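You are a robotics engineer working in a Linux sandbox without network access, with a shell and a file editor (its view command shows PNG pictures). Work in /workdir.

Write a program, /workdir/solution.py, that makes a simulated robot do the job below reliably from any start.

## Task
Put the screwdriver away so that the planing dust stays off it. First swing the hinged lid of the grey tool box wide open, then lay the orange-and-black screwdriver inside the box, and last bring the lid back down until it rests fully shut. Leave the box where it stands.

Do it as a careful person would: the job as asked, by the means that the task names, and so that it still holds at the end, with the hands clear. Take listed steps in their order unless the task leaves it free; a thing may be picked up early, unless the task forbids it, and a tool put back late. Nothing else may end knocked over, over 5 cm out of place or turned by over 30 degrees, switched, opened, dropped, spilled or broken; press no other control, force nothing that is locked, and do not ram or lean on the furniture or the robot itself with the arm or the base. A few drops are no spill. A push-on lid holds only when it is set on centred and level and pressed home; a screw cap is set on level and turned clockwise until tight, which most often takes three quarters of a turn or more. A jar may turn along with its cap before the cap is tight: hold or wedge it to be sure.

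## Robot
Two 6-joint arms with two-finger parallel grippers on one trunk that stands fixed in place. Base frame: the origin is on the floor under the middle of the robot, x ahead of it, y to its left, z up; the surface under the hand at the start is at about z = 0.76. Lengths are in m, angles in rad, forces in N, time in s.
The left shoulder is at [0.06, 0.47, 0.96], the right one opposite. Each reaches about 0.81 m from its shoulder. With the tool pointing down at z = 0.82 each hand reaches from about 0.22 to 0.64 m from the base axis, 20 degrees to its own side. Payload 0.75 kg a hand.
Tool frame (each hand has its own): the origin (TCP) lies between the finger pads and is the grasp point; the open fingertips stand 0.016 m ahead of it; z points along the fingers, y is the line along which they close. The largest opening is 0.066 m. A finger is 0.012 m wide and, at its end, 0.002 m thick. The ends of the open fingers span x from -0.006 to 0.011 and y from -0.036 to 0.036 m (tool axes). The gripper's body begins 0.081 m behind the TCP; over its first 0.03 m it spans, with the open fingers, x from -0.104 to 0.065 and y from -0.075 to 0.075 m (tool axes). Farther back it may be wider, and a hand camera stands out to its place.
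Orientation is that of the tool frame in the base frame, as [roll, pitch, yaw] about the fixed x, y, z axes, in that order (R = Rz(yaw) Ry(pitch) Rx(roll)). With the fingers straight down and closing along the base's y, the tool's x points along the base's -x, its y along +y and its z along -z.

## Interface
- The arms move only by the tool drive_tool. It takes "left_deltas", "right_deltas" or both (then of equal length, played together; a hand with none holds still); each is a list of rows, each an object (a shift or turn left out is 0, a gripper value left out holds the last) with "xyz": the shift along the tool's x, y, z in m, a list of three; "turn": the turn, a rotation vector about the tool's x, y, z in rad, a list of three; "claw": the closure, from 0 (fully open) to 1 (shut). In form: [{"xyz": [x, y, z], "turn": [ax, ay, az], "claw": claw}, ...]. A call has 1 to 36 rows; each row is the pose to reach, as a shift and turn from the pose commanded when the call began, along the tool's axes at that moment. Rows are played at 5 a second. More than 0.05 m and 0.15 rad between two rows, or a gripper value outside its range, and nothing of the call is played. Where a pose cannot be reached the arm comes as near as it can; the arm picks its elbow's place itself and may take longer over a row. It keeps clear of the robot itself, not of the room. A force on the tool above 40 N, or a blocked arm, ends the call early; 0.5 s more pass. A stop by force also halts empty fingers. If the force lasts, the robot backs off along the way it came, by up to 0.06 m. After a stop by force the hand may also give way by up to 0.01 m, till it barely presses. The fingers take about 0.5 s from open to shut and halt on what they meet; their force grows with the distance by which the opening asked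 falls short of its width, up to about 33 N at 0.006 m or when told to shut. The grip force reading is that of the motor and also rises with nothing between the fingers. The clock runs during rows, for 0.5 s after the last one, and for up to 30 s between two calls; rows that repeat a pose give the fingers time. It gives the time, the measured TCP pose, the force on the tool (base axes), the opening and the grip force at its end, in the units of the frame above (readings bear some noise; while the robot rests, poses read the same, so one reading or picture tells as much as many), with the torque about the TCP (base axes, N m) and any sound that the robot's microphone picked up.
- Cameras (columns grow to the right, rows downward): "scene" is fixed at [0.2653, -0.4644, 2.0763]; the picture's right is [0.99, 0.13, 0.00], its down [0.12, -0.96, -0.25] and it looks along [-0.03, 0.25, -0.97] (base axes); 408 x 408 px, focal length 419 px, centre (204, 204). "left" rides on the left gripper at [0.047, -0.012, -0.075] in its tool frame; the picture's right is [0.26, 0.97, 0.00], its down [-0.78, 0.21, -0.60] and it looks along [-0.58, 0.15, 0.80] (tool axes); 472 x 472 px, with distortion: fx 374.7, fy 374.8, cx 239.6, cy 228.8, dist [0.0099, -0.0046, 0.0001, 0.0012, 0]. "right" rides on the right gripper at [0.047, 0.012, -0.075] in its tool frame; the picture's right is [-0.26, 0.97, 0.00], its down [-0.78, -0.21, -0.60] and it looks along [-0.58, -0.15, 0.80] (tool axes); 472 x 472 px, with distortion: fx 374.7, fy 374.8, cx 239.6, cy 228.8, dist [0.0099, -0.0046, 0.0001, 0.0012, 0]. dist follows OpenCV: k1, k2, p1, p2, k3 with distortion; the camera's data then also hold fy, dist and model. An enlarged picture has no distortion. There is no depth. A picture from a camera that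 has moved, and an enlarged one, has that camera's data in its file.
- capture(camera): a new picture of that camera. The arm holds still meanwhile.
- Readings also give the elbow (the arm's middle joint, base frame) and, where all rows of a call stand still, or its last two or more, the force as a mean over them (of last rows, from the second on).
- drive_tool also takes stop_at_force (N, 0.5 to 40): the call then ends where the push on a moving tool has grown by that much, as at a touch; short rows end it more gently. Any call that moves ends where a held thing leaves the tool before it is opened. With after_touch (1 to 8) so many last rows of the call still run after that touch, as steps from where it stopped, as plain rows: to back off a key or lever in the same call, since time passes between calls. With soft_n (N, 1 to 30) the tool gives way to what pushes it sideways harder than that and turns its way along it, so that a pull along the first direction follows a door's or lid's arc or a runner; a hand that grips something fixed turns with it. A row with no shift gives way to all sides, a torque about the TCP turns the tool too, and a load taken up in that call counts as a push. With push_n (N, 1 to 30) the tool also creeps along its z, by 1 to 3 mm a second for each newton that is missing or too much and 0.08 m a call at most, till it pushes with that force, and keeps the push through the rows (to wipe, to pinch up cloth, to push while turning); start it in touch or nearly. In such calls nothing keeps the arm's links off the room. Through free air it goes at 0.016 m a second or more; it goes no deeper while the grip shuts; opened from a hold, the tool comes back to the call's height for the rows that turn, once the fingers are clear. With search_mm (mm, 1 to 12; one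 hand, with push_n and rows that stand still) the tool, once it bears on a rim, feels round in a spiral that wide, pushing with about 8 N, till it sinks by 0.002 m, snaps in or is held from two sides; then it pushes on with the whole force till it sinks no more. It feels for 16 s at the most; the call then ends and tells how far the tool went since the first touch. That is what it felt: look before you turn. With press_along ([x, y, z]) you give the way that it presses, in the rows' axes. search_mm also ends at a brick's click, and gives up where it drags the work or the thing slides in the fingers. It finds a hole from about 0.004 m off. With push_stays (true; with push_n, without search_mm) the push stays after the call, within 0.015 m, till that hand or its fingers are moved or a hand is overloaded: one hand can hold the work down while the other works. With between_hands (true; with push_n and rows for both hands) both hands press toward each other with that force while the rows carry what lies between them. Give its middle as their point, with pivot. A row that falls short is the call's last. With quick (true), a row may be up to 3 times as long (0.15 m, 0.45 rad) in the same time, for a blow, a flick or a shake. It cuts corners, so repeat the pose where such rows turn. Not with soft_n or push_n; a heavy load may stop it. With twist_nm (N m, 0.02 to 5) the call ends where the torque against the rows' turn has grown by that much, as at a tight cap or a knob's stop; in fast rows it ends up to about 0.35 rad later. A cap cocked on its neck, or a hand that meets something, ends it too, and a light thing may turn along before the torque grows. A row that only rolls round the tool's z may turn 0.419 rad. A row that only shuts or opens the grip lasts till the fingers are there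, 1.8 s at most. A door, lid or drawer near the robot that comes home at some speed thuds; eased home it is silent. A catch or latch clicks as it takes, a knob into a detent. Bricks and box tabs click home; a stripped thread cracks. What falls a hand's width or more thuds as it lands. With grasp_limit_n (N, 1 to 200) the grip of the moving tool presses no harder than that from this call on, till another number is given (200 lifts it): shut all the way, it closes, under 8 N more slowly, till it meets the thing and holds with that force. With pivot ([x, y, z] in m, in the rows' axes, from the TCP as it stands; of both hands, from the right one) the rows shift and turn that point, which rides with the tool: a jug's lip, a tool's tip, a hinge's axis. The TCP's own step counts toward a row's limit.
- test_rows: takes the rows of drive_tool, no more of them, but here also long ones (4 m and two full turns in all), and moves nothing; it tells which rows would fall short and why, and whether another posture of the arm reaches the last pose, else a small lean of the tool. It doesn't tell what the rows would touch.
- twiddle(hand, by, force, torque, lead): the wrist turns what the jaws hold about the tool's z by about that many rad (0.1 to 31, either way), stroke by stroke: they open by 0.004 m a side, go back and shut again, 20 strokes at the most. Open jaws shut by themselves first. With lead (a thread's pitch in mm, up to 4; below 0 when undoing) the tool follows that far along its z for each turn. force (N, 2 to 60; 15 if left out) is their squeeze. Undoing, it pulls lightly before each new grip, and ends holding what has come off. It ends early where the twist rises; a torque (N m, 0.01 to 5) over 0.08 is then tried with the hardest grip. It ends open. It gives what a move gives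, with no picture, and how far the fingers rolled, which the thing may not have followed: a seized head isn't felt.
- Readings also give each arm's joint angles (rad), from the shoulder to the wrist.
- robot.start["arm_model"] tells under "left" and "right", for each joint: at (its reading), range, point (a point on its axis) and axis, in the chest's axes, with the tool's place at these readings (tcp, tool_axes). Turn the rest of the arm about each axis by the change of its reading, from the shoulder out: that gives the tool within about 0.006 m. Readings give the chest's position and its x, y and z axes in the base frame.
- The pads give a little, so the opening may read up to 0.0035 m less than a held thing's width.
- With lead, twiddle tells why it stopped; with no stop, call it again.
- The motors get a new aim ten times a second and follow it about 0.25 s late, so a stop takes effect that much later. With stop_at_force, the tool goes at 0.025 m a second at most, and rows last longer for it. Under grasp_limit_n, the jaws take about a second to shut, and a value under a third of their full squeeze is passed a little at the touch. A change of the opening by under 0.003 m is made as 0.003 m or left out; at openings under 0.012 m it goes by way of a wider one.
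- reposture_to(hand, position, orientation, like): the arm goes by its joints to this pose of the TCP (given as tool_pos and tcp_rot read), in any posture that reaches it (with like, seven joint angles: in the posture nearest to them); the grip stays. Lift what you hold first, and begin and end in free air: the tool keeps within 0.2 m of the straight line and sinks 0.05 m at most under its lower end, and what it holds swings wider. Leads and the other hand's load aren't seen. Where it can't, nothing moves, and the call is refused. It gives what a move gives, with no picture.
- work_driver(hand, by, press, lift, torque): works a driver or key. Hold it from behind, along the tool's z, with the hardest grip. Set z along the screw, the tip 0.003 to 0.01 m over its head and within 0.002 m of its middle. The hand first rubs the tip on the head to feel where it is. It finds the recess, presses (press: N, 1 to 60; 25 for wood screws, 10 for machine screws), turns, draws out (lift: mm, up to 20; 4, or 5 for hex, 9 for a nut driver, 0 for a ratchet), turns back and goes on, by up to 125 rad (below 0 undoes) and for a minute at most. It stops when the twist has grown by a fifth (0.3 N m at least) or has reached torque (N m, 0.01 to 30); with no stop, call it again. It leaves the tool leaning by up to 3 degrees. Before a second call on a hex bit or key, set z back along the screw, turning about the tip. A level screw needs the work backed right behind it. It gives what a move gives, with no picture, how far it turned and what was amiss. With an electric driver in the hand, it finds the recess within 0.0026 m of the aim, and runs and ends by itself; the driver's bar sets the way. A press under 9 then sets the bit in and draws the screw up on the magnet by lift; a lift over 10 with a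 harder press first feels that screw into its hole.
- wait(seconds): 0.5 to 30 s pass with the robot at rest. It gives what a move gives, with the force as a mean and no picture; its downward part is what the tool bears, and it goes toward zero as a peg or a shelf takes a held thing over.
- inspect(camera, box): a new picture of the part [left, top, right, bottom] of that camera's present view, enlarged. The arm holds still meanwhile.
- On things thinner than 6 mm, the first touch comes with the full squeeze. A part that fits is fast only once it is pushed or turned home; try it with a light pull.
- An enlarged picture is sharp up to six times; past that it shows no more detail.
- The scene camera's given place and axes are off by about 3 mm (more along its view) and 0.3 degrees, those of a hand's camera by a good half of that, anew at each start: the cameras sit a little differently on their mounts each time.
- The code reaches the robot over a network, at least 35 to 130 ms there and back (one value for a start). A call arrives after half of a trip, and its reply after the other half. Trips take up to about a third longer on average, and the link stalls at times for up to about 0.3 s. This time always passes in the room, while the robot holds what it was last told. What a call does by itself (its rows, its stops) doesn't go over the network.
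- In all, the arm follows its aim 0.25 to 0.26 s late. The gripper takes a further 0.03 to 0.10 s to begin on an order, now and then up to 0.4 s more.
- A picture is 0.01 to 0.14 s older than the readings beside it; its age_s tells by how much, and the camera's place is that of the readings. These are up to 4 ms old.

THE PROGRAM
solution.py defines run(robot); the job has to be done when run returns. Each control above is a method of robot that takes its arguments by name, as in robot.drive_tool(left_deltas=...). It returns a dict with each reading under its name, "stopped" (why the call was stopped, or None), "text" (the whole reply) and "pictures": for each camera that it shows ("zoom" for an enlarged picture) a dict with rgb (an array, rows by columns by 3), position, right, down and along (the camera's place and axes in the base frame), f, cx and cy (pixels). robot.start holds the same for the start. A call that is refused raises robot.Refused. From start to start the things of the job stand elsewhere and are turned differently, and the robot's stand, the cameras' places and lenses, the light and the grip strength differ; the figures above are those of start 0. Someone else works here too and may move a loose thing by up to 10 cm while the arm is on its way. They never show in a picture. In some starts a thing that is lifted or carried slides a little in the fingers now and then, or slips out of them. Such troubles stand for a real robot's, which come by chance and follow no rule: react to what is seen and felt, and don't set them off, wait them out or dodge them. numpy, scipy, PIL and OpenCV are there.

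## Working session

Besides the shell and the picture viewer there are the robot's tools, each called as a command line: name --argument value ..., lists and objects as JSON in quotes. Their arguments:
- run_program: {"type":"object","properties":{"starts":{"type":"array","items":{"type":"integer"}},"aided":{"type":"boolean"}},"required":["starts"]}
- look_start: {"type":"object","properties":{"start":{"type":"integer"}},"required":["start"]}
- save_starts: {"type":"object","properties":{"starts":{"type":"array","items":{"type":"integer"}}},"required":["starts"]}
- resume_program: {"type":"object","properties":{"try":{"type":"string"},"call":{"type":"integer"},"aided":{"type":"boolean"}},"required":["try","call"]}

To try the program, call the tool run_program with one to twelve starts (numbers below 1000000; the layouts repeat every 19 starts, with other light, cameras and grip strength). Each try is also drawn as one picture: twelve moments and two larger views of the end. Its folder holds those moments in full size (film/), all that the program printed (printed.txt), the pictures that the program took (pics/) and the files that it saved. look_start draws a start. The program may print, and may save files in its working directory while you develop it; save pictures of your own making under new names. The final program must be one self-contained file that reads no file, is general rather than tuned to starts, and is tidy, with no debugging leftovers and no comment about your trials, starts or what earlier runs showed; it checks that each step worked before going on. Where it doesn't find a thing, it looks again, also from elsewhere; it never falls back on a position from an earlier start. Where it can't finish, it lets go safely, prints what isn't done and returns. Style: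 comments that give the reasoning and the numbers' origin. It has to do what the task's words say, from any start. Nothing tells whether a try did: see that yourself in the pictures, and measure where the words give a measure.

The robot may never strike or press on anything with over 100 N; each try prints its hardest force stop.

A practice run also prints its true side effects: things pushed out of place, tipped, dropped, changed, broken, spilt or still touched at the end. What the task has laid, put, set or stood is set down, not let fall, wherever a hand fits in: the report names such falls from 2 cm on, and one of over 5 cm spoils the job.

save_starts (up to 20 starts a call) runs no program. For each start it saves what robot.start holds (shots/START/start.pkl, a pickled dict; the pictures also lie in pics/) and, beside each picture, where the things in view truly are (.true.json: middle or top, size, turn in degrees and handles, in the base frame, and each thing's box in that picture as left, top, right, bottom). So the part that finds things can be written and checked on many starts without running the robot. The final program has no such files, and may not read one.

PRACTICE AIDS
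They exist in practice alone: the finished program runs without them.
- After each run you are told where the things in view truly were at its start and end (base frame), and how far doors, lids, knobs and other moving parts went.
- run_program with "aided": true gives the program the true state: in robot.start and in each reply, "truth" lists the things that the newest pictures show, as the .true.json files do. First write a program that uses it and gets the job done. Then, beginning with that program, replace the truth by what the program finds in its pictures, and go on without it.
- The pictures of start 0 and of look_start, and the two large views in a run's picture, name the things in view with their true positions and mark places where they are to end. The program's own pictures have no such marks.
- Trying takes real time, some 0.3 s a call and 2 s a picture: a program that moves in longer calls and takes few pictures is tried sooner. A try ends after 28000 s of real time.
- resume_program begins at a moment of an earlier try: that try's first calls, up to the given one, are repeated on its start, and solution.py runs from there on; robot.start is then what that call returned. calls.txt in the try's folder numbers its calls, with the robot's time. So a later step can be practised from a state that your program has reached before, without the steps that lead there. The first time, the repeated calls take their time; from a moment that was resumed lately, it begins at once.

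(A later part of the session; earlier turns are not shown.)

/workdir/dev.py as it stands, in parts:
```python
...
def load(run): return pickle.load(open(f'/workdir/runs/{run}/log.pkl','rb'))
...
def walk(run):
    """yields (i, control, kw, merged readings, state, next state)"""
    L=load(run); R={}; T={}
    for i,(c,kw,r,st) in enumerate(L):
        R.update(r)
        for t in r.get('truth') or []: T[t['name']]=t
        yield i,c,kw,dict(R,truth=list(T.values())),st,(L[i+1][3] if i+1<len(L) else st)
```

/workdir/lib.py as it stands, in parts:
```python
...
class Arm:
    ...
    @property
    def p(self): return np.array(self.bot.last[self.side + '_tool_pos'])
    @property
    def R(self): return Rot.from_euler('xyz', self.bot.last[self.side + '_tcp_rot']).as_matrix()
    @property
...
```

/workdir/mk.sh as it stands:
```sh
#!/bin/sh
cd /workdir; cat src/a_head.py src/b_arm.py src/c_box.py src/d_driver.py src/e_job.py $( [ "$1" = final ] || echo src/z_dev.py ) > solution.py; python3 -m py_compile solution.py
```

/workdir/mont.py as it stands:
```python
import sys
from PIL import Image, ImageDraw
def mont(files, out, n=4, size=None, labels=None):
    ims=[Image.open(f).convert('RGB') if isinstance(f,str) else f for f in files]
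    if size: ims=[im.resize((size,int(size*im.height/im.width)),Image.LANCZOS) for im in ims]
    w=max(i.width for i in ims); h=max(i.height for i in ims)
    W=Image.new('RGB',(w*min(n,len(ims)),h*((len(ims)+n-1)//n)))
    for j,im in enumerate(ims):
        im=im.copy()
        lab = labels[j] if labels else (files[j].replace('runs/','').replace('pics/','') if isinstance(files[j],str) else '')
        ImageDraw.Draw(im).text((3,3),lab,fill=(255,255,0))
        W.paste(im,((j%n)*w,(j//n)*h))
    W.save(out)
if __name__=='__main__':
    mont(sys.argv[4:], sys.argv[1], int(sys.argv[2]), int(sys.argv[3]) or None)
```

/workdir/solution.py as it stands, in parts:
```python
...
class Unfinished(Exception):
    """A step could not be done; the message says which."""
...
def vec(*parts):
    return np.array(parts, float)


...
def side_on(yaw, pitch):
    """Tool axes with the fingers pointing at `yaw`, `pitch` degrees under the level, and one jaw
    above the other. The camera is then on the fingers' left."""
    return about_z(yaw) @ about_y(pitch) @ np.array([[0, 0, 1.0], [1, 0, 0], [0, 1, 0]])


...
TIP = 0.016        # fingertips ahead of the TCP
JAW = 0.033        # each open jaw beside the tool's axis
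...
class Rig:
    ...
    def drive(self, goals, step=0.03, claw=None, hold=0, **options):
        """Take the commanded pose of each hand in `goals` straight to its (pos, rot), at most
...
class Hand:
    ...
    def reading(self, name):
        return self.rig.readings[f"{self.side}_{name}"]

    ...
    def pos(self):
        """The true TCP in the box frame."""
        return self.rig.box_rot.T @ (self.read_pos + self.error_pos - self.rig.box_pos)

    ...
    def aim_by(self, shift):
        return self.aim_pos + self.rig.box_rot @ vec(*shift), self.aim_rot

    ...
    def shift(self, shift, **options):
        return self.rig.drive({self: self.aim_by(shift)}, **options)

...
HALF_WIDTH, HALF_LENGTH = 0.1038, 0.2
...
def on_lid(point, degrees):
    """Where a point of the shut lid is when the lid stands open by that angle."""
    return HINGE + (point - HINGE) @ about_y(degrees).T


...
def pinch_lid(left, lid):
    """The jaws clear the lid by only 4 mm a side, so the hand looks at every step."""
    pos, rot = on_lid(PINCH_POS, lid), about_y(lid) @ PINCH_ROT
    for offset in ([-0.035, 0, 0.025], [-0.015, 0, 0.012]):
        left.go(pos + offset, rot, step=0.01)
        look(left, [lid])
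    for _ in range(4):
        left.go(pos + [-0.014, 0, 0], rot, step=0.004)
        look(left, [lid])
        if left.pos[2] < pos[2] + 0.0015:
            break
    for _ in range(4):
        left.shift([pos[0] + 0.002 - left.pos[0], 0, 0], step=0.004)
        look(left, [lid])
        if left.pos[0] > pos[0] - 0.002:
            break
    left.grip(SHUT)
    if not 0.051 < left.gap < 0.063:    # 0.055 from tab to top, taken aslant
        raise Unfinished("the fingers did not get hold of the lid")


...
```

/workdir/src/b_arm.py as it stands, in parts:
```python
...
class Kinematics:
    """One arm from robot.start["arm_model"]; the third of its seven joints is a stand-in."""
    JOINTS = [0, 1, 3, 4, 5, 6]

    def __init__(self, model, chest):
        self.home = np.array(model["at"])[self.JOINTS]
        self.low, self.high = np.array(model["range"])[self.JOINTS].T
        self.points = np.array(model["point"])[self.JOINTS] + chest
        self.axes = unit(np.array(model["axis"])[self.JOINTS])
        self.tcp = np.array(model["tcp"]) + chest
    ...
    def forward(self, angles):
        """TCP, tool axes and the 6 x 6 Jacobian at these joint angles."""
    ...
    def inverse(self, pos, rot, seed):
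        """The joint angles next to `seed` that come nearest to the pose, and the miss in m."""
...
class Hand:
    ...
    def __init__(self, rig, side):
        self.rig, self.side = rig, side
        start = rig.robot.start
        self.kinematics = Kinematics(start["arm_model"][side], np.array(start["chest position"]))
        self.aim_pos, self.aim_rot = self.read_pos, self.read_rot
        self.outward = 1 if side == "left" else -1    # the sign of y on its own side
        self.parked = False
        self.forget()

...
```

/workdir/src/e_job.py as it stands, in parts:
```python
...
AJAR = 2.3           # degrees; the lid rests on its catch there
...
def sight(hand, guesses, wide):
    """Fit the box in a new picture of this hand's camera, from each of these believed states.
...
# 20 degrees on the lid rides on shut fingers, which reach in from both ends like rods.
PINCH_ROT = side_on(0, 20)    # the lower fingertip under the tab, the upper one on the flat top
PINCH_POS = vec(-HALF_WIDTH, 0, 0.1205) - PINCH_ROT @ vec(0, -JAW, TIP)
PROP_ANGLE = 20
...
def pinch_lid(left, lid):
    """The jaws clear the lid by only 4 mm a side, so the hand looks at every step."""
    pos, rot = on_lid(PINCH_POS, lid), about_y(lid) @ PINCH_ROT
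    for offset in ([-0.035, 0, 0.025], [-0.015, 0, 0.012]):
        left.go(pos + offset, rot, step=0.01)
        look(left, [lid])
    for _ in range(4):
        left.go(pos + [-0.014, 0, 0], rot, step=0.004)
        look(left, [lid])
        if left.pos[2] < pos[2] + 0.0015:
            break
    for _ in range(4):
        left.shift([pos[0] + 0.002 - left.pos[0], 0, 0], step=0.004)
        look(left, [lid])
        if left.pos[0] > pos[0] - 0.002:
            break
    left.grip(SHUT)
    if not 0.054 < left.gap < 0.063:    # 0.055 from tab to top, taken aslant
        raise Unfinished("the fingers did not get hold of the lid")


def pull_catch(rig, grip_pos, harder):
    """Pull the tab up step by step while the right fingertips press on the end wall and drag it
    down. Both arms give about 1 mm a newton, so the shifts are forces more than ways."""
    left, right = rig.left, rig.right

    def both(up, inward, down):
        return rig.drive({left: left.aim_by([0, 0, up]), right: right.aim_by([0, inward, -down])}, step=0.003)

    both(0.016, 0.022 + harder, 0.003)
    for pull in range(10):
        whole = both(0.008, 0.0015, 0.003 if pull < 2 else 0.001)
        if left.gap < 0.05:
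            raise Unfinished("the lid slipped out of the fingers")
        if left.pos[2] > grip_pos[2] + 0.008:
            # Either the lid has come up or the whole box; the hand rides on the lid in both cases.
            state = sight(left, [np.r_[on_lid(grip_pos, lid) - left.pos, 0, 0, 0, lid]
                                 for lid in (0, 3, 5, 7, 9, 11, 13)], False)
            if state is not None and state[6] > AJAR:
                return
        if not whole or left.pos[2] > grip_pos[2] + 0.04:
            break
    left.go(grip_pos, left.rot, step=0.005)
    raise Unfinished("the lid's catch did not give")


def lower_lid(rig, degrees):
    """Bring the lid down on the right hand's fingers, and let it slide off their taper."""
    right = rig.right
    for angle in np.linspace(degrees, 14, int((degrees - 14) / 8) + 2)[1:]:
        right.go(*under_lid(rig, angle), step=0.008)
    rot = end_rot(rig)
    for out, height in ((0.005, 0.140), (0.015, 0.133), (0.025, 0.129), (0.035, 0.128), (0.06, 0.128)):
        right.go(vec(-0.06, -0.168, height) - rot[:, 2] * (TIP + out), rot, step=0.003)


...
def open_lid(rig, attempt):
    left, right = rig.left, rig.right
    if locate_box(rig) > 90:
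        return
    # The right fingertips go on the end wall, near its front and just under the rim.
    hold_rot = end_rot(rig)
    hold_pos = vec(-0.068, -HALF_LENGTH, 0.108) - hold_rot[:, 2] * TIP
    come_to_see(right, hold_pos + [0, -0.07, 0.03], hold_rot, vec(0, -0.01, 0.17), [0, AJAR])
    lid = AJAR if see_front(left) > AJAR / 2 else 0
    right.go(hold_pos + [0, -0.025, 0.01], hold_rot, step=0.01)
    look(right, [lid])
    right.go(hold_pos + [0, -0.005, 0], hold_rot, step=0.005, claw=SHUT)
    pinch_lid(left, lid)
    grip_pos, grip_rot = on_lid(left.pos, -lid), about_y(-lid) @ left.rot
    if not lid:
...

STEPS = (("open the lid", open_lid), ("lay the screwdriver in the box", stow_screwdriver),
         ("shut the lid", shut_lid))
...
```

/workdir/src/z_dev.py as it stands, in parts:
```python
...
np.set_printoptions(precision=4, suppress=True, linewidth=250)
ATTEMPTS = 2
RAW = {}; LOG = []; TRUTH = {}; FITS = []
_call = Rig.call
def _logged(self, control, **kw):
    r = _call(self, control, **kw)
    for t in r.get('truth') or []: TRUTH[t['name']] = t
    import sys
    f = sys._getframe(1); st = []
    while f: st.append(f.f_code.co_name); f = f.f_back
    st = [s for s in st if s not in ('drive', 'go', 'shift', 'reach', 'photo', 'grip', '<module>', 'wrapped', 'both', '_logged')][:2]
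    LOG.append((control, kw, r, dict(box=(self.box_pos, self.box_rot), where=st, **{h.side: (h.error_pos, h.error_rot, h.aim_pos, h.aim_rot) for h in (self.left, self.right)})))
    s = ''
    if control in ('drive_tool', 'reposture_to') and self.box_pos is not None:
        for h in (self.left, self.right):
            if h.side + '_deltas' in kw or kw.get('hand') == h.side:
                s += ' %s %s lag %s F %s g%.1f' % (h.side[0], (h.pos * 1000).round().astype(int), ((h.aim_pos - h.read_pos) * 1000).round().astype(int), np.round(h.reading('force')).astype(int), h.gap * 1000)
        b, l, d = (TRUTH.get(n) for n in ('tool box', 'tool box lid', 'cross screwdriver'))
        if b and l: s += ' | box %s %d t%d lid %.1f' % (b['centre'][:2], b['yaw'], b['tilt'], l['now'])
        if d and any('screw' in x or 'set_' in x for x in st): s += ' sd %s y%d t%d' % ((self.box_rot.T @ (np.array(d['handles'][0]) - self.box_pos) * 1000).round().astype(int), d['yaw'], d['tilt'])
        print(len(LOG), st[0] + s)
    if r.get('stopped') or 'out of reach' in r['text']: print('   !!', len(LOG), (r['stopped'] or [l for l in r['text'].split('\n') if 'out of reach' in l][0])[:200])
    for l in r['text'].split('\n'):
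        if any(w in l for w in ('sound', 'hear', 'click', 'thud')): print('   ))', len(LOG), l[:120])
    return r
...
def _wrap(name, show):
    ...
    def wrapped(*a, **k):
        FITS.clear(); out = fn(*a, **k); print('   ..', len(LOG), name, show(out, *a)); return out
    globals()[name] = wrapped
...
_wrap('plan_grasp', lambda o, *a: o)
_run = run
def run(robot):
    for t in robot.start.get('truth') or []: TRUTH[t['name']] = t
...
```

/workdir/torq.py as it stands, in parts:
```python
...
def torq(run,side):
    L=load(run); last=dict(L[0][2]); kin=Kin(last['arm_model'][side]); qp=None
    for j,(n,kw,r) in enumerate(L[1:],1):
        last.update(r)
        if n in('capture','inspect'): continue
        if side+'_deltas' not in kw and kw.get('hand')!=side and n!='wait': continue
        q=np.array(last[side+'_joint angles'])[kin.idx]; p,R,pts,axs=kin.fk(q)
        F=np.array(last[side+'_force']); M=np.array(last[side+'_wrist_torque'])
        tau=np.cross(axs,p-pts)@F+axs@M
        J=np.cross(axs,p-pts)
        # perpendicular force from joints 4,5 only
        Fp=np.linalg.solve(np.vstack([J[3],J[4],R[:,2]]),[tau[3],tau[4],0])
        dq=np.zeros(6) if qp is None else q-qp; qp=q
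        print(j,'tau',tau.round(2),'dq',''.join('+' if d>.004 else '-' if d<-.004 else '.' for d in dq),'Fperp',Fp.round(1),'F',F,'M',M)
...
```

```bash
cd /workdir && cat > /tmp/k.py <<'E'
exec(open('/workdir/dev.py').read())
rows={'left':[], 'right':[]}
for run in ('031_start2','032_start2','033_start2','034_start2'):
    L=load(run); S=L[0][2]
    kin={s:Kinematics(S['arm_model'][s],np.array(S['chest position'])) for s in rows}
    for i,c,kw,R,st,nx in walk(run):
        if c!='drive_tool' or R['stopped'] or 'out of reach' in R['text']: continue
        for s in rows:
            if s+'_deltas' not in kw: continue
            q=np.array(R[s+'_joint angles'])[Kinematics.JOINTS]
            p,Rm,J=kin[s].forward(q)
            rp=np.array(R[s+'_tool_pos']); rr=Rotation.from_euler('xyz',R[s+'_tcp_rot']).as_matrix()
            ap,ar=st[s][2],st[s][3]
            qc,miss=kin[s].inverse(p+ap-rp, ar@rr.T@Rm, q)
            tau=-J.T@np.r_[R[s+'_force'],R[s+'_wrist_torque']]
            rows[s].append(np.r_[qc-q,tau])
            if run.startswith('034'): print(i,s[0],'dq',np.degrees(qc-q).round(1),'tau',tau.round(2), 'fk',((p-rp)*1000).round(1))
import matplotlib; matplotlib.use('Agg'); import matplotlib.pyplot as plt
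f,a=plt.subplots(2,6,figsize=(20,8))
for k,s in enumerate(rows):
    X=np.array(rows[s])
    for j in range(6):
        a[k,j].plot(X[:,j],X[:,6+j],'.'); c=np.polyfit(X[:,j],X[:,6+j],1); a[k,j].set_title('%s %d K=%.1f b=%.2f'%(s,j,*c)); a[k,j].grid()
plt.tight_layout(); plt.savefig('/workdir/view/stiff.png',dpi=70)
E
python3 /tmp/k.py
```

```text
3 r dq [ 0.3  0.4  0.2  0.8 -0.1 -0.9] tau [ 0.85  1.42  1.31 -0.7  -1.12 -0.05] fk [ 0.8 -0.1 -0.5]
6 l dq [-0.3 -0.1 -0.  -0.4 -0.2  0.1] tau [-0.93  2.39  1.51  1.27 -0.78  0.02] fk [ 0.5  0.1 -0.6]
8 r dq [ 0.2  0.1 -0.4  0.5  0.1 -0.5] tau [-1.22  2.14 -1.26  1.09 -2.22 -0.01] fk [ 0.7 -0.1  0.2]
10 r dq [ 0.3  0.  -0.5  0.6  0.  -0.7] tau [-1.09  1.94 -1.39  1.12 -2.05 -0.01] fk [ 0.8 -0.4 -0.1]
11 l dq [-0.3 -0.8 -0.3 -0.4 -0.  -0.2] tau [-0.86  0.65  1.48  0.84  0.31  0.03] fk [-0.1 -0.2 -0. ]
13 l dq [-0.1 -0.9  0.1 -0.4 -0.3  0.2] tau [-1.04  1.13  1.57  0.87  0.03  0.07] fk [-0.  -0.3 -0.2]
15 l dq [-0.1 -0.1 -0.8 -0.1  0.2  0.1] tau [ 2.62  1.25 -2.55 -1.09 -3.06  0.01] fk [0.7 0.  0.6]
17 l dq [-0.  -0.1 -0.8 -0.3  0.5  0. ] tau [ 2.56  1.49 -2.58 -1.16 -2.4   0.  ] fk [ 0.4  0.2 -0.3]
19 l dq [-0.4 -0.3 -0.2 -0.8 -0.1  0.2] tau [ 0.81  1.37 -1.28 -0.88 -2.15 -0.06] fk [ 0.6 -0.3  0. ]
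21 l dq [-0.4 -0.4 -0.1 -0.7 -0.1  0.1] tau [ 0.74  1.79 -2.06 -1.18 -2.32  0.09] fk [-0.  -0.2 -0.2]
23 l dq [ 0.1 -1.4 -0.2 -0.9 -0.3 -0.5] tau [-0.79 -0.29 -0.78 -0.4  -0.19 -0.13] fk [ 0.3 -0.3  0.1]
23 r dq [ 1.6  0.1 -0.5  0.4  0.1 -0.3] tau [ 3.53  2.5  -1.55  0.59 -1.85  0.06] fk [ 1.1 -0.3 -0.1]
25 l dq [ 0.4 -2.3 -0.6 -1.3 -0.6 -1.1] tau [-2.47 -2.55  0.17 -0.16  1.47 -0.24] fk [-0.  -0.2 -0.4]
25 r dq [ 2.2  0.2 -0.5  0.2 -0.  -0.4] tau [ 4.68  3.39 -1.98  0.61 -2.37  0.04] fk [ 0.7 -0.  -0.3]
27 l dq [ 0.4 -2.8 -0.6 -1.5 -0.6 -1. ] tau [-0.63 -4.11 -2.46 -1.57  0.53 -0.33] fk [-0.2 -0.5 -0.2]
27 r dq [ 2.2  0.4 -0.5  0.2  0.1 -0.6] tau [ 4.19  4.14 -1.95  0.62 -2.35 -0.03] fk [ 0.7  0.  -0.1]
29 l dq [ 0.4 -3.2 -0.7 -1.5 -0.4 -1.2] tau [-1.64 -5.01 -1.96 -1.4   1.31 -0.38] fk [ 0.4 -0.1  0. ]
29 r dq [ 2.2  0.5 -0.5  0.2  0.1 -0.6] tau [ 4.62  4.25 -1.18  0.18 -2.18 -0.02] fk [ 0.9 -0.  -0.1]
31 l dq [ 0.5 -3.5 -0.7 -1.9 -0.3 -1.2] tau [-1.97 -6.2  -1.66 -1.36  2.27 -0.3 ] fk [ 0.   0.1 -0.4]
31 r dq [ 2.   0.5 -0.6 -0.   0.1 -0.4] tau [ 4.94  4.24 -1.18  0.05 -2.09 -0.04] fk [ 0.2  0.3 -0.6]
33 l dq [ 0.5 -3.9 -0.8 -1.9 -0.2 -1.4] tau [-1.26 -8.02 -2.78 -2.01  2.69 -0.38] fk [ 0.  -0.2 -0. ]
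33 r dq [ 1.9  0.4 -0.6 -0.1  0.2 -0.4] tau [ 3.77  4.13 -1.15  0.27 -2.15  0.01] fk [ 0.8 -0.3 -0.1]
35 l dq [ 0.6 -4.2 -0.9 -2.2 -0.1 -1.8] tau [-1.91 -9.21 -2.56 -2.    3.61 -0.52] fk [ 0.2  0.2 -0.7]
35 r dq [ 2.   0.4 -0.5  0.1  0.2 -0.5] tau [ 3.97  3.89 -1.47  0.39 -2.11  0.04] fk [ 0.5 -0.1 -0. ]
37 l dq [ 0.6 -4.6 -1.  -2.4  0.1 -2.1] tau [-0.98 -9.83 -3.54 -2.6   3.43 -0.59] fk [ 0.2 -0.1 -0.2]
37 r dq [ 1.9  0.5 -0.5  0.1  0.1 -0.6] tau [ 3.59  3.98 -1.48  0.47 -2.22 -0.03] fk [ 0.4 -0.   0.4]
39 l dq [ 0.7 -4.9 -1.1 -2.5  0.2 -2.2] tau [ -0.41 -10.82  -4.2   -3.08   3.88  -0.64] fk [ 0.2 -0.2  0.1]
39 r dq [ 2.   0.5 -0.6  0.1  0.2 -0.6] tau [ 4.1   4.62 -1.04  0.22 -2.53 -0.01] fk [ 0.6 -0.1 -0. ]
41 l dq [ 0.7 -5.3 -1.2 -2.7  0.3 -2.3] tau [  0.02 -11.56  -5.07  -3.69   3.82  -0.62] fk [-0.2 -0.1 -0.4]
41 r dq [ 1.9  0.4 -0.5  0.2  0.2 -0.5] tau [ 3.8   4.08 -1.61  0.48 -2.28 -0.01] fk [0.9 0.1 0.1]
43 l dq [ 0.7 -5.7 -1.3 -2.7  0.3 -2.5] tau [ -0.56 -12.58  -4.8   -3.71   4.74  -0.65] fk [ 0.2 -0.1 -0.2]
43 r dq [ 1.9  0.4 -0.6  0.1  0.  -0.5] tau [ 3.68  4.24 -1.34  0.39 -2.35 -0.05] fk [ 0.6  0.  -0.1]
45 l dq [ 0.7 -6.2 -1.3 -2.8  0.3 -2.4] tau [  0.05 -13.13  -5.55  -4.24   4.48  -0.65] fk [ 0.2  0.1 -0.3]
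45 r dq [ 2.   0.3 -0.6  0.2  0.1 -0.4] tau [ 4.02  4.42 -1.24  0.28 -2.38 -0.04] fk [0.2 0.4 0.1]
47 l dq [ 0.8 -6.6 -1.3 -2.9  0.3 -2.4] tau [ -0.29 -14.21  -5.51  -4.31   5.23  -0.64] fk [-0.2 -0.4 -0.2]
47 r dq [ 2.   0.4 -0.6  0.3  0.1 -0.4] tau [ 4.39  4.44 -1.09  0.16 -2.28 -0.01] fk [0.6 0.2 0.2]
49 l dq [ 0.9 -6.9 -1.5 -2.9  0.2 -2.3] tau [ -1.05 -15.42  -5.33  -4.32   6.12  -0.61] fk [-0.2 -0.2 -0.3]
49 r dq [ 1.9  0.4 -0.6  0.1  0.  -0.5] tau [ 4.45  3.92 -1.77  0.45 -2.31 -0.04] fk [ 0.   0.1 -0.4]
52 r dq [-0.  -1.1  0.4 -0.   0.  -0.4] tau [ 0.95 -3.33  0.91 -1.01  2.94 -0.06] fk [ 0.6  0.2 -0.4]
53 r dq [ 0.3 -0.9 -1.2 -0.3 -0.7  0.8] tau [ 0.31 -3.04 -2.15  1.02  1.02  0.03] fk [0.3 0.2 0.1]
55 l dq [ 0.2  0.9 -0.7  0.9  0.1  0.6] tau [ 2.49  1.85 -2.19 -0.74 -2.39 -0.04] fk [ 0.2 -0.3 -0.2]
56 l dq [-0.1 -1.8 -0.2  0.4  0.1  0.7] tau [ 0.01 -2.94 -1.35 -1.34  1.23  0.01] fk [ 0.4 -0.4  0.2]Traceback (most recent call last):
  File "/tmp/k.py", line 18, in <module>
    import matplotlib; matplotlib.use('Agg'); import matplotlib.pyplot as plt
    ^^^^^^^^^^^^^^^^^
ModuleNotFoundError: No module named 'matplotlib'
```

```bash
cd /workdir && python3 - <<'E'
import re
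s=open('src/e_job.py').read()
s=s.replace('''PINCH_ROT = side_on(0, 20)    # the lower fingertip under the tab, the upper one on the flat top
PINCH_POS = vec(-HALF_WIDTH, 0, 0.1205) - PINCH_ROT @ vec(0, -JAW, TIP)''','''PINCH_ROT = side_on(0, 11)    # the lower fingertip under the tab, the upper one on the flat top
PINCH_POS = vec(-0.1055, -0.018, 0.1197) - PINCH_ROT @ vec(0, -JAW, TIP)''')
s=s.replace("if not 0.054 < left.gap < 0.063:","if not 0.051 < left.gap < 0.063:")
s=s.replace("vec(-0.068, -HALF_LENGTH, 0.108)","vec(-0.072, -HALF_LENGTH, 0.114)")
a=s.index('def pull_catch'); b=s.index('def lower_lid')
s=s[:a]+'''def pull_catch(rig, grip_pos, harder):
    """Pull the tab up step by step while the right fingertips press on the end wall and drag it
    down. Both arms give about 1 mm a newton, so the shifts are forces more than ways."""
    left, right = rig.left, rig.right
    at_ease, freed = left.aim_pos, False

    def both(up, squeeze, down):
        back = 0.5 * (grip_pos - left.pos) * [1, 1, 0]    # keeps the box where it stands
        return rig.drive({left: left.aim_by(back + [0, -squeeze, up]),
                          right: right.aim_by(back + [0, squeeze, -down])}, step=0.003)

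    right.shift([0, 0.007, 0], step=0.003)
    both(0.016, 0.011 + harder, 0.002)
    for pull in range(10):
        whole = both(0.008, 0.001, 0.002)
        if left.gap < 0.05:
            break
        if left.pos[2] > grip_pos[2] + 0.008:
            # Either the lid has come up or the whole box; the hand rides on the lid in both cases.
            state = sight(left, [np.r_[on_lid(grip_pos, lid) - left.pos, 0, 0, 0, lid]
                                 for lid in (0, 3, 5, 7, 9, 11, 13)], False)
            freed = state is not None and state[6] > AJAR
        if freed or not whole or left.pos[2] > grip_pos[2] + 0.03:
            break
    undo = rig.box_rot.T @ (at_ease - left.aim_pos) * [not freed, 1, not freed]
    rig.drive({left: left.aim_by(undo), right: right.aim_by([0, -0.025, 0])}, step=0.005)
    if not freed:
        raise Unfinished("the lid's catch did not give")


'''+s[b:]
s=s.replace('''STEPS = ((''','''ATTEMPTS = 3
STEPS = ((''')
open('src/e_job.py','w').write(s)

z=open('src/z_dev.py').read()
z=z.replace("ATTEMPTS = 2\n","""import builtins
DEV = open('dev.txt', 'w')
def say(*a): builtins.print(*a); builtins.print(*a, file=DEV, flush=True)
def note(*a): builtins.print(*a, file=DEV, flush=True)
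""").replace("print(len(LOG)","note(len(LOG)").replace("print('   !!'","note('   !!'").replace("print('   ))'","note('   ))'").replace("print('   ..'","note('   ..'")
z=z.replace("_run = run\n","print = say\n_run = run\n")
z=z.replace("        note(len(LOG), st[0] + s)\n","""        note(len(LOG), st[0] + s)
        if st[0] == 'pull_catch' and l and 'left_deltas' in kw:
            if l['now'] > 1 and PULL[0]: say('POP after Fz', PULL[0], 'lid', l['now'], 'gap', self.left.gap); PULL[0] = None
            elif l['now'] < 1: PULL[0] = self.left.reading('force')[2]
""").replace("FITS = []\n","FITS = []; PULL = [None]\n",1)
open('src/z_dev.py','w').write(z)
E
./mk.sh; cat >> solution.py <<'E'
ATTEMPTS = 1
_pc = pull_catch
def pull_catch(rig, *a):
    _pc(rig, *a); say('freed', TRUTH['tool box']['centre']); raise SystemExit
E
grep -n "note(\|say(" solution.py | cut -c1-120
```

```text
1079:def say(*a): builtins.print(*a); builtins.print(*a, file=DEV, flush=True)
1080:def note(*a): builtins.print(*a, file=DEV, flush=True)
1099:        note(len(LOG), st[0] + s)
1101:            if l['now'] > 1 and PULL[0]: say('POP after Fz', PULL[0], 'lid', l['now'], 'gap', self.left.gap); PULL[
1103:    if r.get('stopped') or 'out of reach' in r['text']: note('   !!', len(LOG), (r['stopped'] or [l for l in r['tex
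1105:        if any(w in l for w in ('sound', 'hear', 'click', 'thud')): note('   ))', len(LOG), l[:120])
1115:        FITS.clear(); out = fn(*a, **k); note('   ..', len(LOG), name, show(out, *a)); return out
1134:    _pc(rig, *a); say('freed', TRUTH['tool box']['centre']); raise SystemExit
```

run_program --starts '[2,3,4,5,7,9,11,12,13,14,15,16]' --aided true

```text
start 2: the program ran to its end; ended at 57 s after 34 calls; force stops 0; side effects: none; picture: runs/035_start2/film.png
truly, at the start (base frame, m): tool box lid middle [0.363, 0.057, 0.927], turned to -0.0 degrees (shut 0.0, open 105.0); cross screwdriver middle [0.422, -0.384, 0.775], turned -98.0 degrees; tool box middle [0.364, 0.057, 0.821], turned -86.0 degrees
truly, at the end (base frame, m): tool box lid middle [0.366, 0.075, 0.927], turned to -0.0 degrees (shut 0.0, open 105.0); cross screwdriver middle [0.422, -0.384, 0.775], turned -98.0 degrees; tool box middle [0.367, 0.075, 0.822], turned -86.0 degrees
truly, parts that move: tool box lid turns from 0 (shut) to 105 (open) degrees: -0 at the start, -0 to 0.1 on the way, -0 at the end
Trying to open the lid: the lid's catch did not give.
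Not done: open the lid; lay the screwdriver in the box; shut the lid.

start 3: the program ran to its end; ended at 54 s after 33 calls; force stops 0; side effects: none; picture: runs/035_start3/film.png
truly, at the start (base frame, m): tool box lid middle [0.378, 0.034, 0.927], turned to -0.0 degrees (shut 0.0, open 105.0); cross screwdriver middle [0.335, -0.326, 0.775], turned -46.0 degrees; tool box middle [0.379, 0.034, 0.821], turned -88.0 degrees
truly, at the end (base frame, m): tool box lid middle [0.384, 0.044, 0.931], turned to 2.4 degrees (shut 0.0, open 105.0); cross screwdriver middle [0.335, -0.326, 0.775], turned -46.0 degrees; tool box middle [0.383, 0.043, 0.822], turned -88.0 degrees
truly, parts that move: tool box lid turns from 0 (shut) to 105 (open) degrees: -0 at the start, -0 to 2.6 on the way, 2.4 at the end
POP after Fz -10.7 lid 2.6 gap 0.0548
Trying to open the lid: the lid's catch did not give.
Not done: open the lid; lay the screwdriver in the box; shut the lid.

start 4: the program ran to its end; ended at 59 s after 38 calls; force stops 0; side effects: tool box tipped; tool box was pushed out of place; picture: runs/035_start4/film.png
truly, at the start (base frame, m): tool box lid middle [0.354, 0.154, 0.927], turned to -0.0 degrees (shut 0.0, open 105.0); cross screwdriver middle [0.409, -0.226, 0.775], turned -93.0 degrees; tool box middle [0.355, 0.154, 0.821], turned -84.0 degrees
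truly, at the end (base frame, m): tool box lid middle [0.463, 0.102, 0.86], turned to 9.1 degrees (shut 0.0, open 105.0); cross screwdriver middle [0.409, -0.226, 0.775], turned -93.0 degrees; tool box middle [0.342, 0.117, 0.861], turned -97.0 degrees
truly, parts that move: tool box lid turns from 0 (shut) to 105 (open) degrees: -0 at the start, -0 to 9.2 on the way, 9.1 at the end
Trying to open the lid: the lid's catch did not give.
Not done: open the lid; lay the screwdriver in the box; shut the lid.

start 5: the program ran to its end; ended at 41 s after 26 calls; force stops 1, the hardest at 40 N; side effects: tool box lid is still touched; picture: runs/035_start5/film.png
truly, at the start (base frame, m): tool box lid middle [0.369, 0.016, 0.927], turned to -0.0 degrees (shut 0.0, open 105.0); cross screwdriver middle [0.372, -0.476, 0.775], turned 117.0 degrees; tool box middle [0.37, 0.016, 0.821], turned -91.0 degrees
truly, at the end (base frame, m): tool box lid middle [0.375, 0.022, 0.935], turned to 4.4 degrees (shut 0.0, open 105.0); cross screwdriver middle [0.372, -0.476, 0.775], turned 117.0 degrees; tool box middle [0.373, 0.022, 0.822], turned -89.0 degrees; taped cord splice middle [0.651, -0.498, 0.767], turned 138.0 degrees
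truly, parts that move: tool box lid turns from 0 (shut) to 105 (open) degrees: -0 at the start, -0 to 4.4 on the way, 4.4 at the end
POP after Fz -7.9 lid 2.6 gap 0.054
freed [0.373, 0.022, 0.822]

start 7: the program ran to its end; ended at 22 s after 11 calls; force stops 0; side effects: none; picture: runs/035_start7/film.png
truly, at the start (base frame, m): tool box lid middle [0.364, -0.048, 0.927], turned to -0.0 degrees (shut 0.0, open 105.0); cross screwdriver middle [0.369, -0.394, 0.775], turned -123.0 degrees; tool box middle [0.365, -0.048, 0.821], turned -79.0 degrees
truly, at the end (base frame, m): tool box lid middle [0.364, -0.048, 0.927], turned to -0.0 degrees (shut 0.0, open 105.0); cross screwdriver middle [0.369, -0.394, 0.775], turned -123.0 degrees; tool box middle [0.365, -0.048, 0.821], turned -79.0 degrees
truly, parts that move: tool box lid turns from 0 (shut) to 105 (open) degrees: -0 at the start, -0 to -0 on the way, -0 at the end
Trying to open the lid: it found no way there; nothing moved.
Not done: open the lid; lay the screwdriver in the box; shut the lid.

start 9: the program ran to its end; ended at 40 s after 25 calls; force stops 0; side effects: tool box lid is still touched; picture: runs/035_start9/film.png
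truly, at the start (base frame, m): tool box lid middle [0.391, 0.014, 0.927], turned to -0.0 degrees (shut 0.0, open 105.0); cross screwdriver middle [0.313, -0.398, 0.775], turned -99.0 degrees; tool box middle [0.392, 0.014, 0.821], turned -100.0 degrees
truly, at the end (base frame, m): tool box lid middle [0.4, 0.013, 0.944], turned to 9.5 degrees (shut 0.0, open 105.0); cross screwdriver middle [0.313, -0.398, 0.775], turned -99.0 degrees; tool box middle [0.393, 0.015, 0.822], turned -100.0 degrees
truly, parts that move: tool box lid turns from 0 (shut) to 105 (open) degrees: -0 at the start, -0 to 9.5 on the way, 9.5 at the end
POP after Fz -4.6 lid 2.4 gap 0.0546
freed [0.393, 0.015, 0.822]

start 11: the program ran to its end; ended at 41 s after 27 calls; force stops 1, the hardest at 40 N; side effects: tool box lid is still touched; tool box lid does not stay where it was left; picture: runs/035_start11/film.png
truly, at the start (base frame, m): tool box lid middle [0.39, 0.001, 0.927], turned to -0.0 degrees (shut 0.0, open 105.0); cross screwdriver middle [0.367, -0.338, 0.775], turned 148.0 degrees; tool box middle [0.391, 0.001, 0.821], turned -86.0 degrees
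truly, at the end (base frame, m): tool box lid middle [0.393, 0.004, 0.933], turned to 3.5 degrees (shut 0.0, open 105.0); cross screwdriver middle [0.367, -0.338, 0.775], turned 148.0 degrees; tool box middle [0.391, 0.004, 0.822], turned -86.0 degrees
truly, parts that move: tool box lid turns from 0 (shut) to 105 (open) degrees: -0 at the start, -0 to 3.5 on the way, 3.5 at the end
POP after Fz -10.8 lid 2.8 gap 0.0545
freed [0.391, 0.004, 0.822]

start 12: the program ran to its end; ended at 39 s after 28 calls; force stops 0; side effects: tool box lid is still touched; picture: runs/035_start12/film.png
truly, at the start (base frame, m): tool box lid middle [0.304, 0.051, 0.927], turned to -0.0 degrees (shut 0.0, open 105.0); cross screwdriver middle [0.287, -0.301, 0.775], turned -33.0 degrees; tool box middle [0.305, 0.051, 0.821], turned -91.0 degrees
truly, at the end (base frame, m): tool box lid middle [0.318, 0.057, 0.944], turned to 9.3 degrees (shut 0.0, open 105.0); cross screwdriver middle [0.287, -0.301, 0.775], turned -33.0 degrees; tool box middle [0.311, 0.057, 0.822], turned -92.0 degrees
truly, parts that move: tool box lid turns from 0 (shut) to 105 (open) degrees: -0 at the start, -0 to 9.3 on the way, 9.3 at the end
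POP after Fz -4.6 lid 2.7 gap 0.0545
freed [0.311, 0.057, 0.822]

start 13: the program ran to its end; ended at 65 s after 43 calls; force stops 0; side effects: none; picture: runs/035_start13/film.png
truly, at the start (base frame, m): tool box lid middle [0.372, 0.025, 0.927], turned to -0.0 degrees (shut 0.0, open 105.0); cross screwdriver middle [0.307, -0.29, 0.775], turned 64.0 degrees; tool box middle [0.373, 0.025, 0.821], turned -90.0 degrees
truly, at the end (base frame, m): tool box lid middle [0.379, 0.044, 0.927], turned to -0.0 degrees (shut 0.0, open 105.0); cross screwdriver middle [0.305, -0.302, 0.775], turned 62.0 degrees; tool box middle [0.38, 0.044, 0.822], turned -93.0 degrees
truly, parts that move: tool box lid turns from 0 (shut) to 105 (open) degrees: -0 at the start, -0 to 0.2 on the way, -0 at the end
Trying to open the lid: the lid's catch did not give.
Not done: open the lid; lay the screwdriver in the box; shut the lid.

start 14: the program ran to its end; ended at 43 s after 32 calls; force stops 1, the hardest at 40 N; side effects: tool box lid is still touched; picture: runs/035_start14/film.png
truly, at the start (base frame, m): tool box lid middle [0.365, 0.0, 0.927], turned to -0.0 degrees (shut 0.0, open 105.0); cross screwdriver middle [0.409, -0.368, 0.775], turned 81.0 degrees; tool box middle [0.366, 0.0, 0.821], turned -81.0 degrees
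truly, at the end (base frame, m): tool box lid middle [0.374, 0.003, 0.948], turned to 12.1 degrees (shut 0.0, open 105.0); cross screwdriver middle [0.409, -0.368, 0.775], turned 81.0 degrees; tool box middle [0.364, 0.001, 0.822], turned -80.0 degrees; taped cord splice middle [0.701, -0.398, 0.767], turned 138.0 degrees
truly, parts that move: tool box lid turns from 0 (shut) to 105 (open) degrees: -0 at the start, -0 to 12.1 on the way, 12.1 at the end
POP after Fz -15.2 lid 4.0 gap 0.0544
freed [0.364, 0.001, 0.822]

start 15: the program ran to its end; ended at 50 s after 29 calls; force stops 0; side effects: none; picture: runs/035_start15/film.png
truly, at the start (base frame, m): tool box lid middle [0.322, 0.171, 0.927], turned to -0.0 degrees (shut 0.0, open 105.0); cross screwdriver middle [0.326, -0.216, 0.775], turned -1.0 degrees; tool box middle [0.323, 0.171, 0.821], turned -86.0 degrees
truly, at the end (base frame, m): tool box lid middle [0.325, 0.18, 0.927], turned to -0.0 degrees (shut 0.0, open 105.0); cross screwdriver middle [0.326, -0.216, 0.775], turned -1.0 degrees; tool box middle [0.326, 0.18, 0.822], turned -86.0 degrees
truly, parts that move: tool box lid turns from 0 (shut) to 105 (open) degrees: -0 at the start, -0 to -0 on the way, -0 at the end
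Trying to open the lid: the lid's catch did not give.
Not done: open the lid; lay the screwdriver in the box; shut the lid.

start 16: the program ran to its end; ended at 56 s after 36 calls; force stops 0; side effects: none; picture: runs/035_start16/film.png
truly, at the start (base frame, m): tool box lid middle [0.372, 0.025, 0.927], turned to -0.0 degrees (shut 0.0, open 105.0); cross screwdriver middle [0.326, -0.273, 0.775], turned 152.0 degrees; tool box middle [0.373, 0.025, 0.821], turned -90.0 degrees
truly, at the end (base frame, m): tool box lid middle [0.397, 0.033, 0.931], turned to 2.3 degrees (shut 0.0, open 105.0); cross screwdriver middle [0.326, -0.273, 0.775], turned 152.0 degrees; tool box middle [0.397, 0.033, 0.822], turned -91.0 degrees
truly, parts that move: tool box lid turns from 0 (shut) to 105 (open) degrees: -0 at the start, -0 to 2.3 on the way, 2.3 at the end
POP after Fz -3.4 lid 2.3 gap 0.0
Trying to open the lid: the lid's catch did not give.
Not done: open the lid; lay the screwdriver in the box; shut the lid.
```

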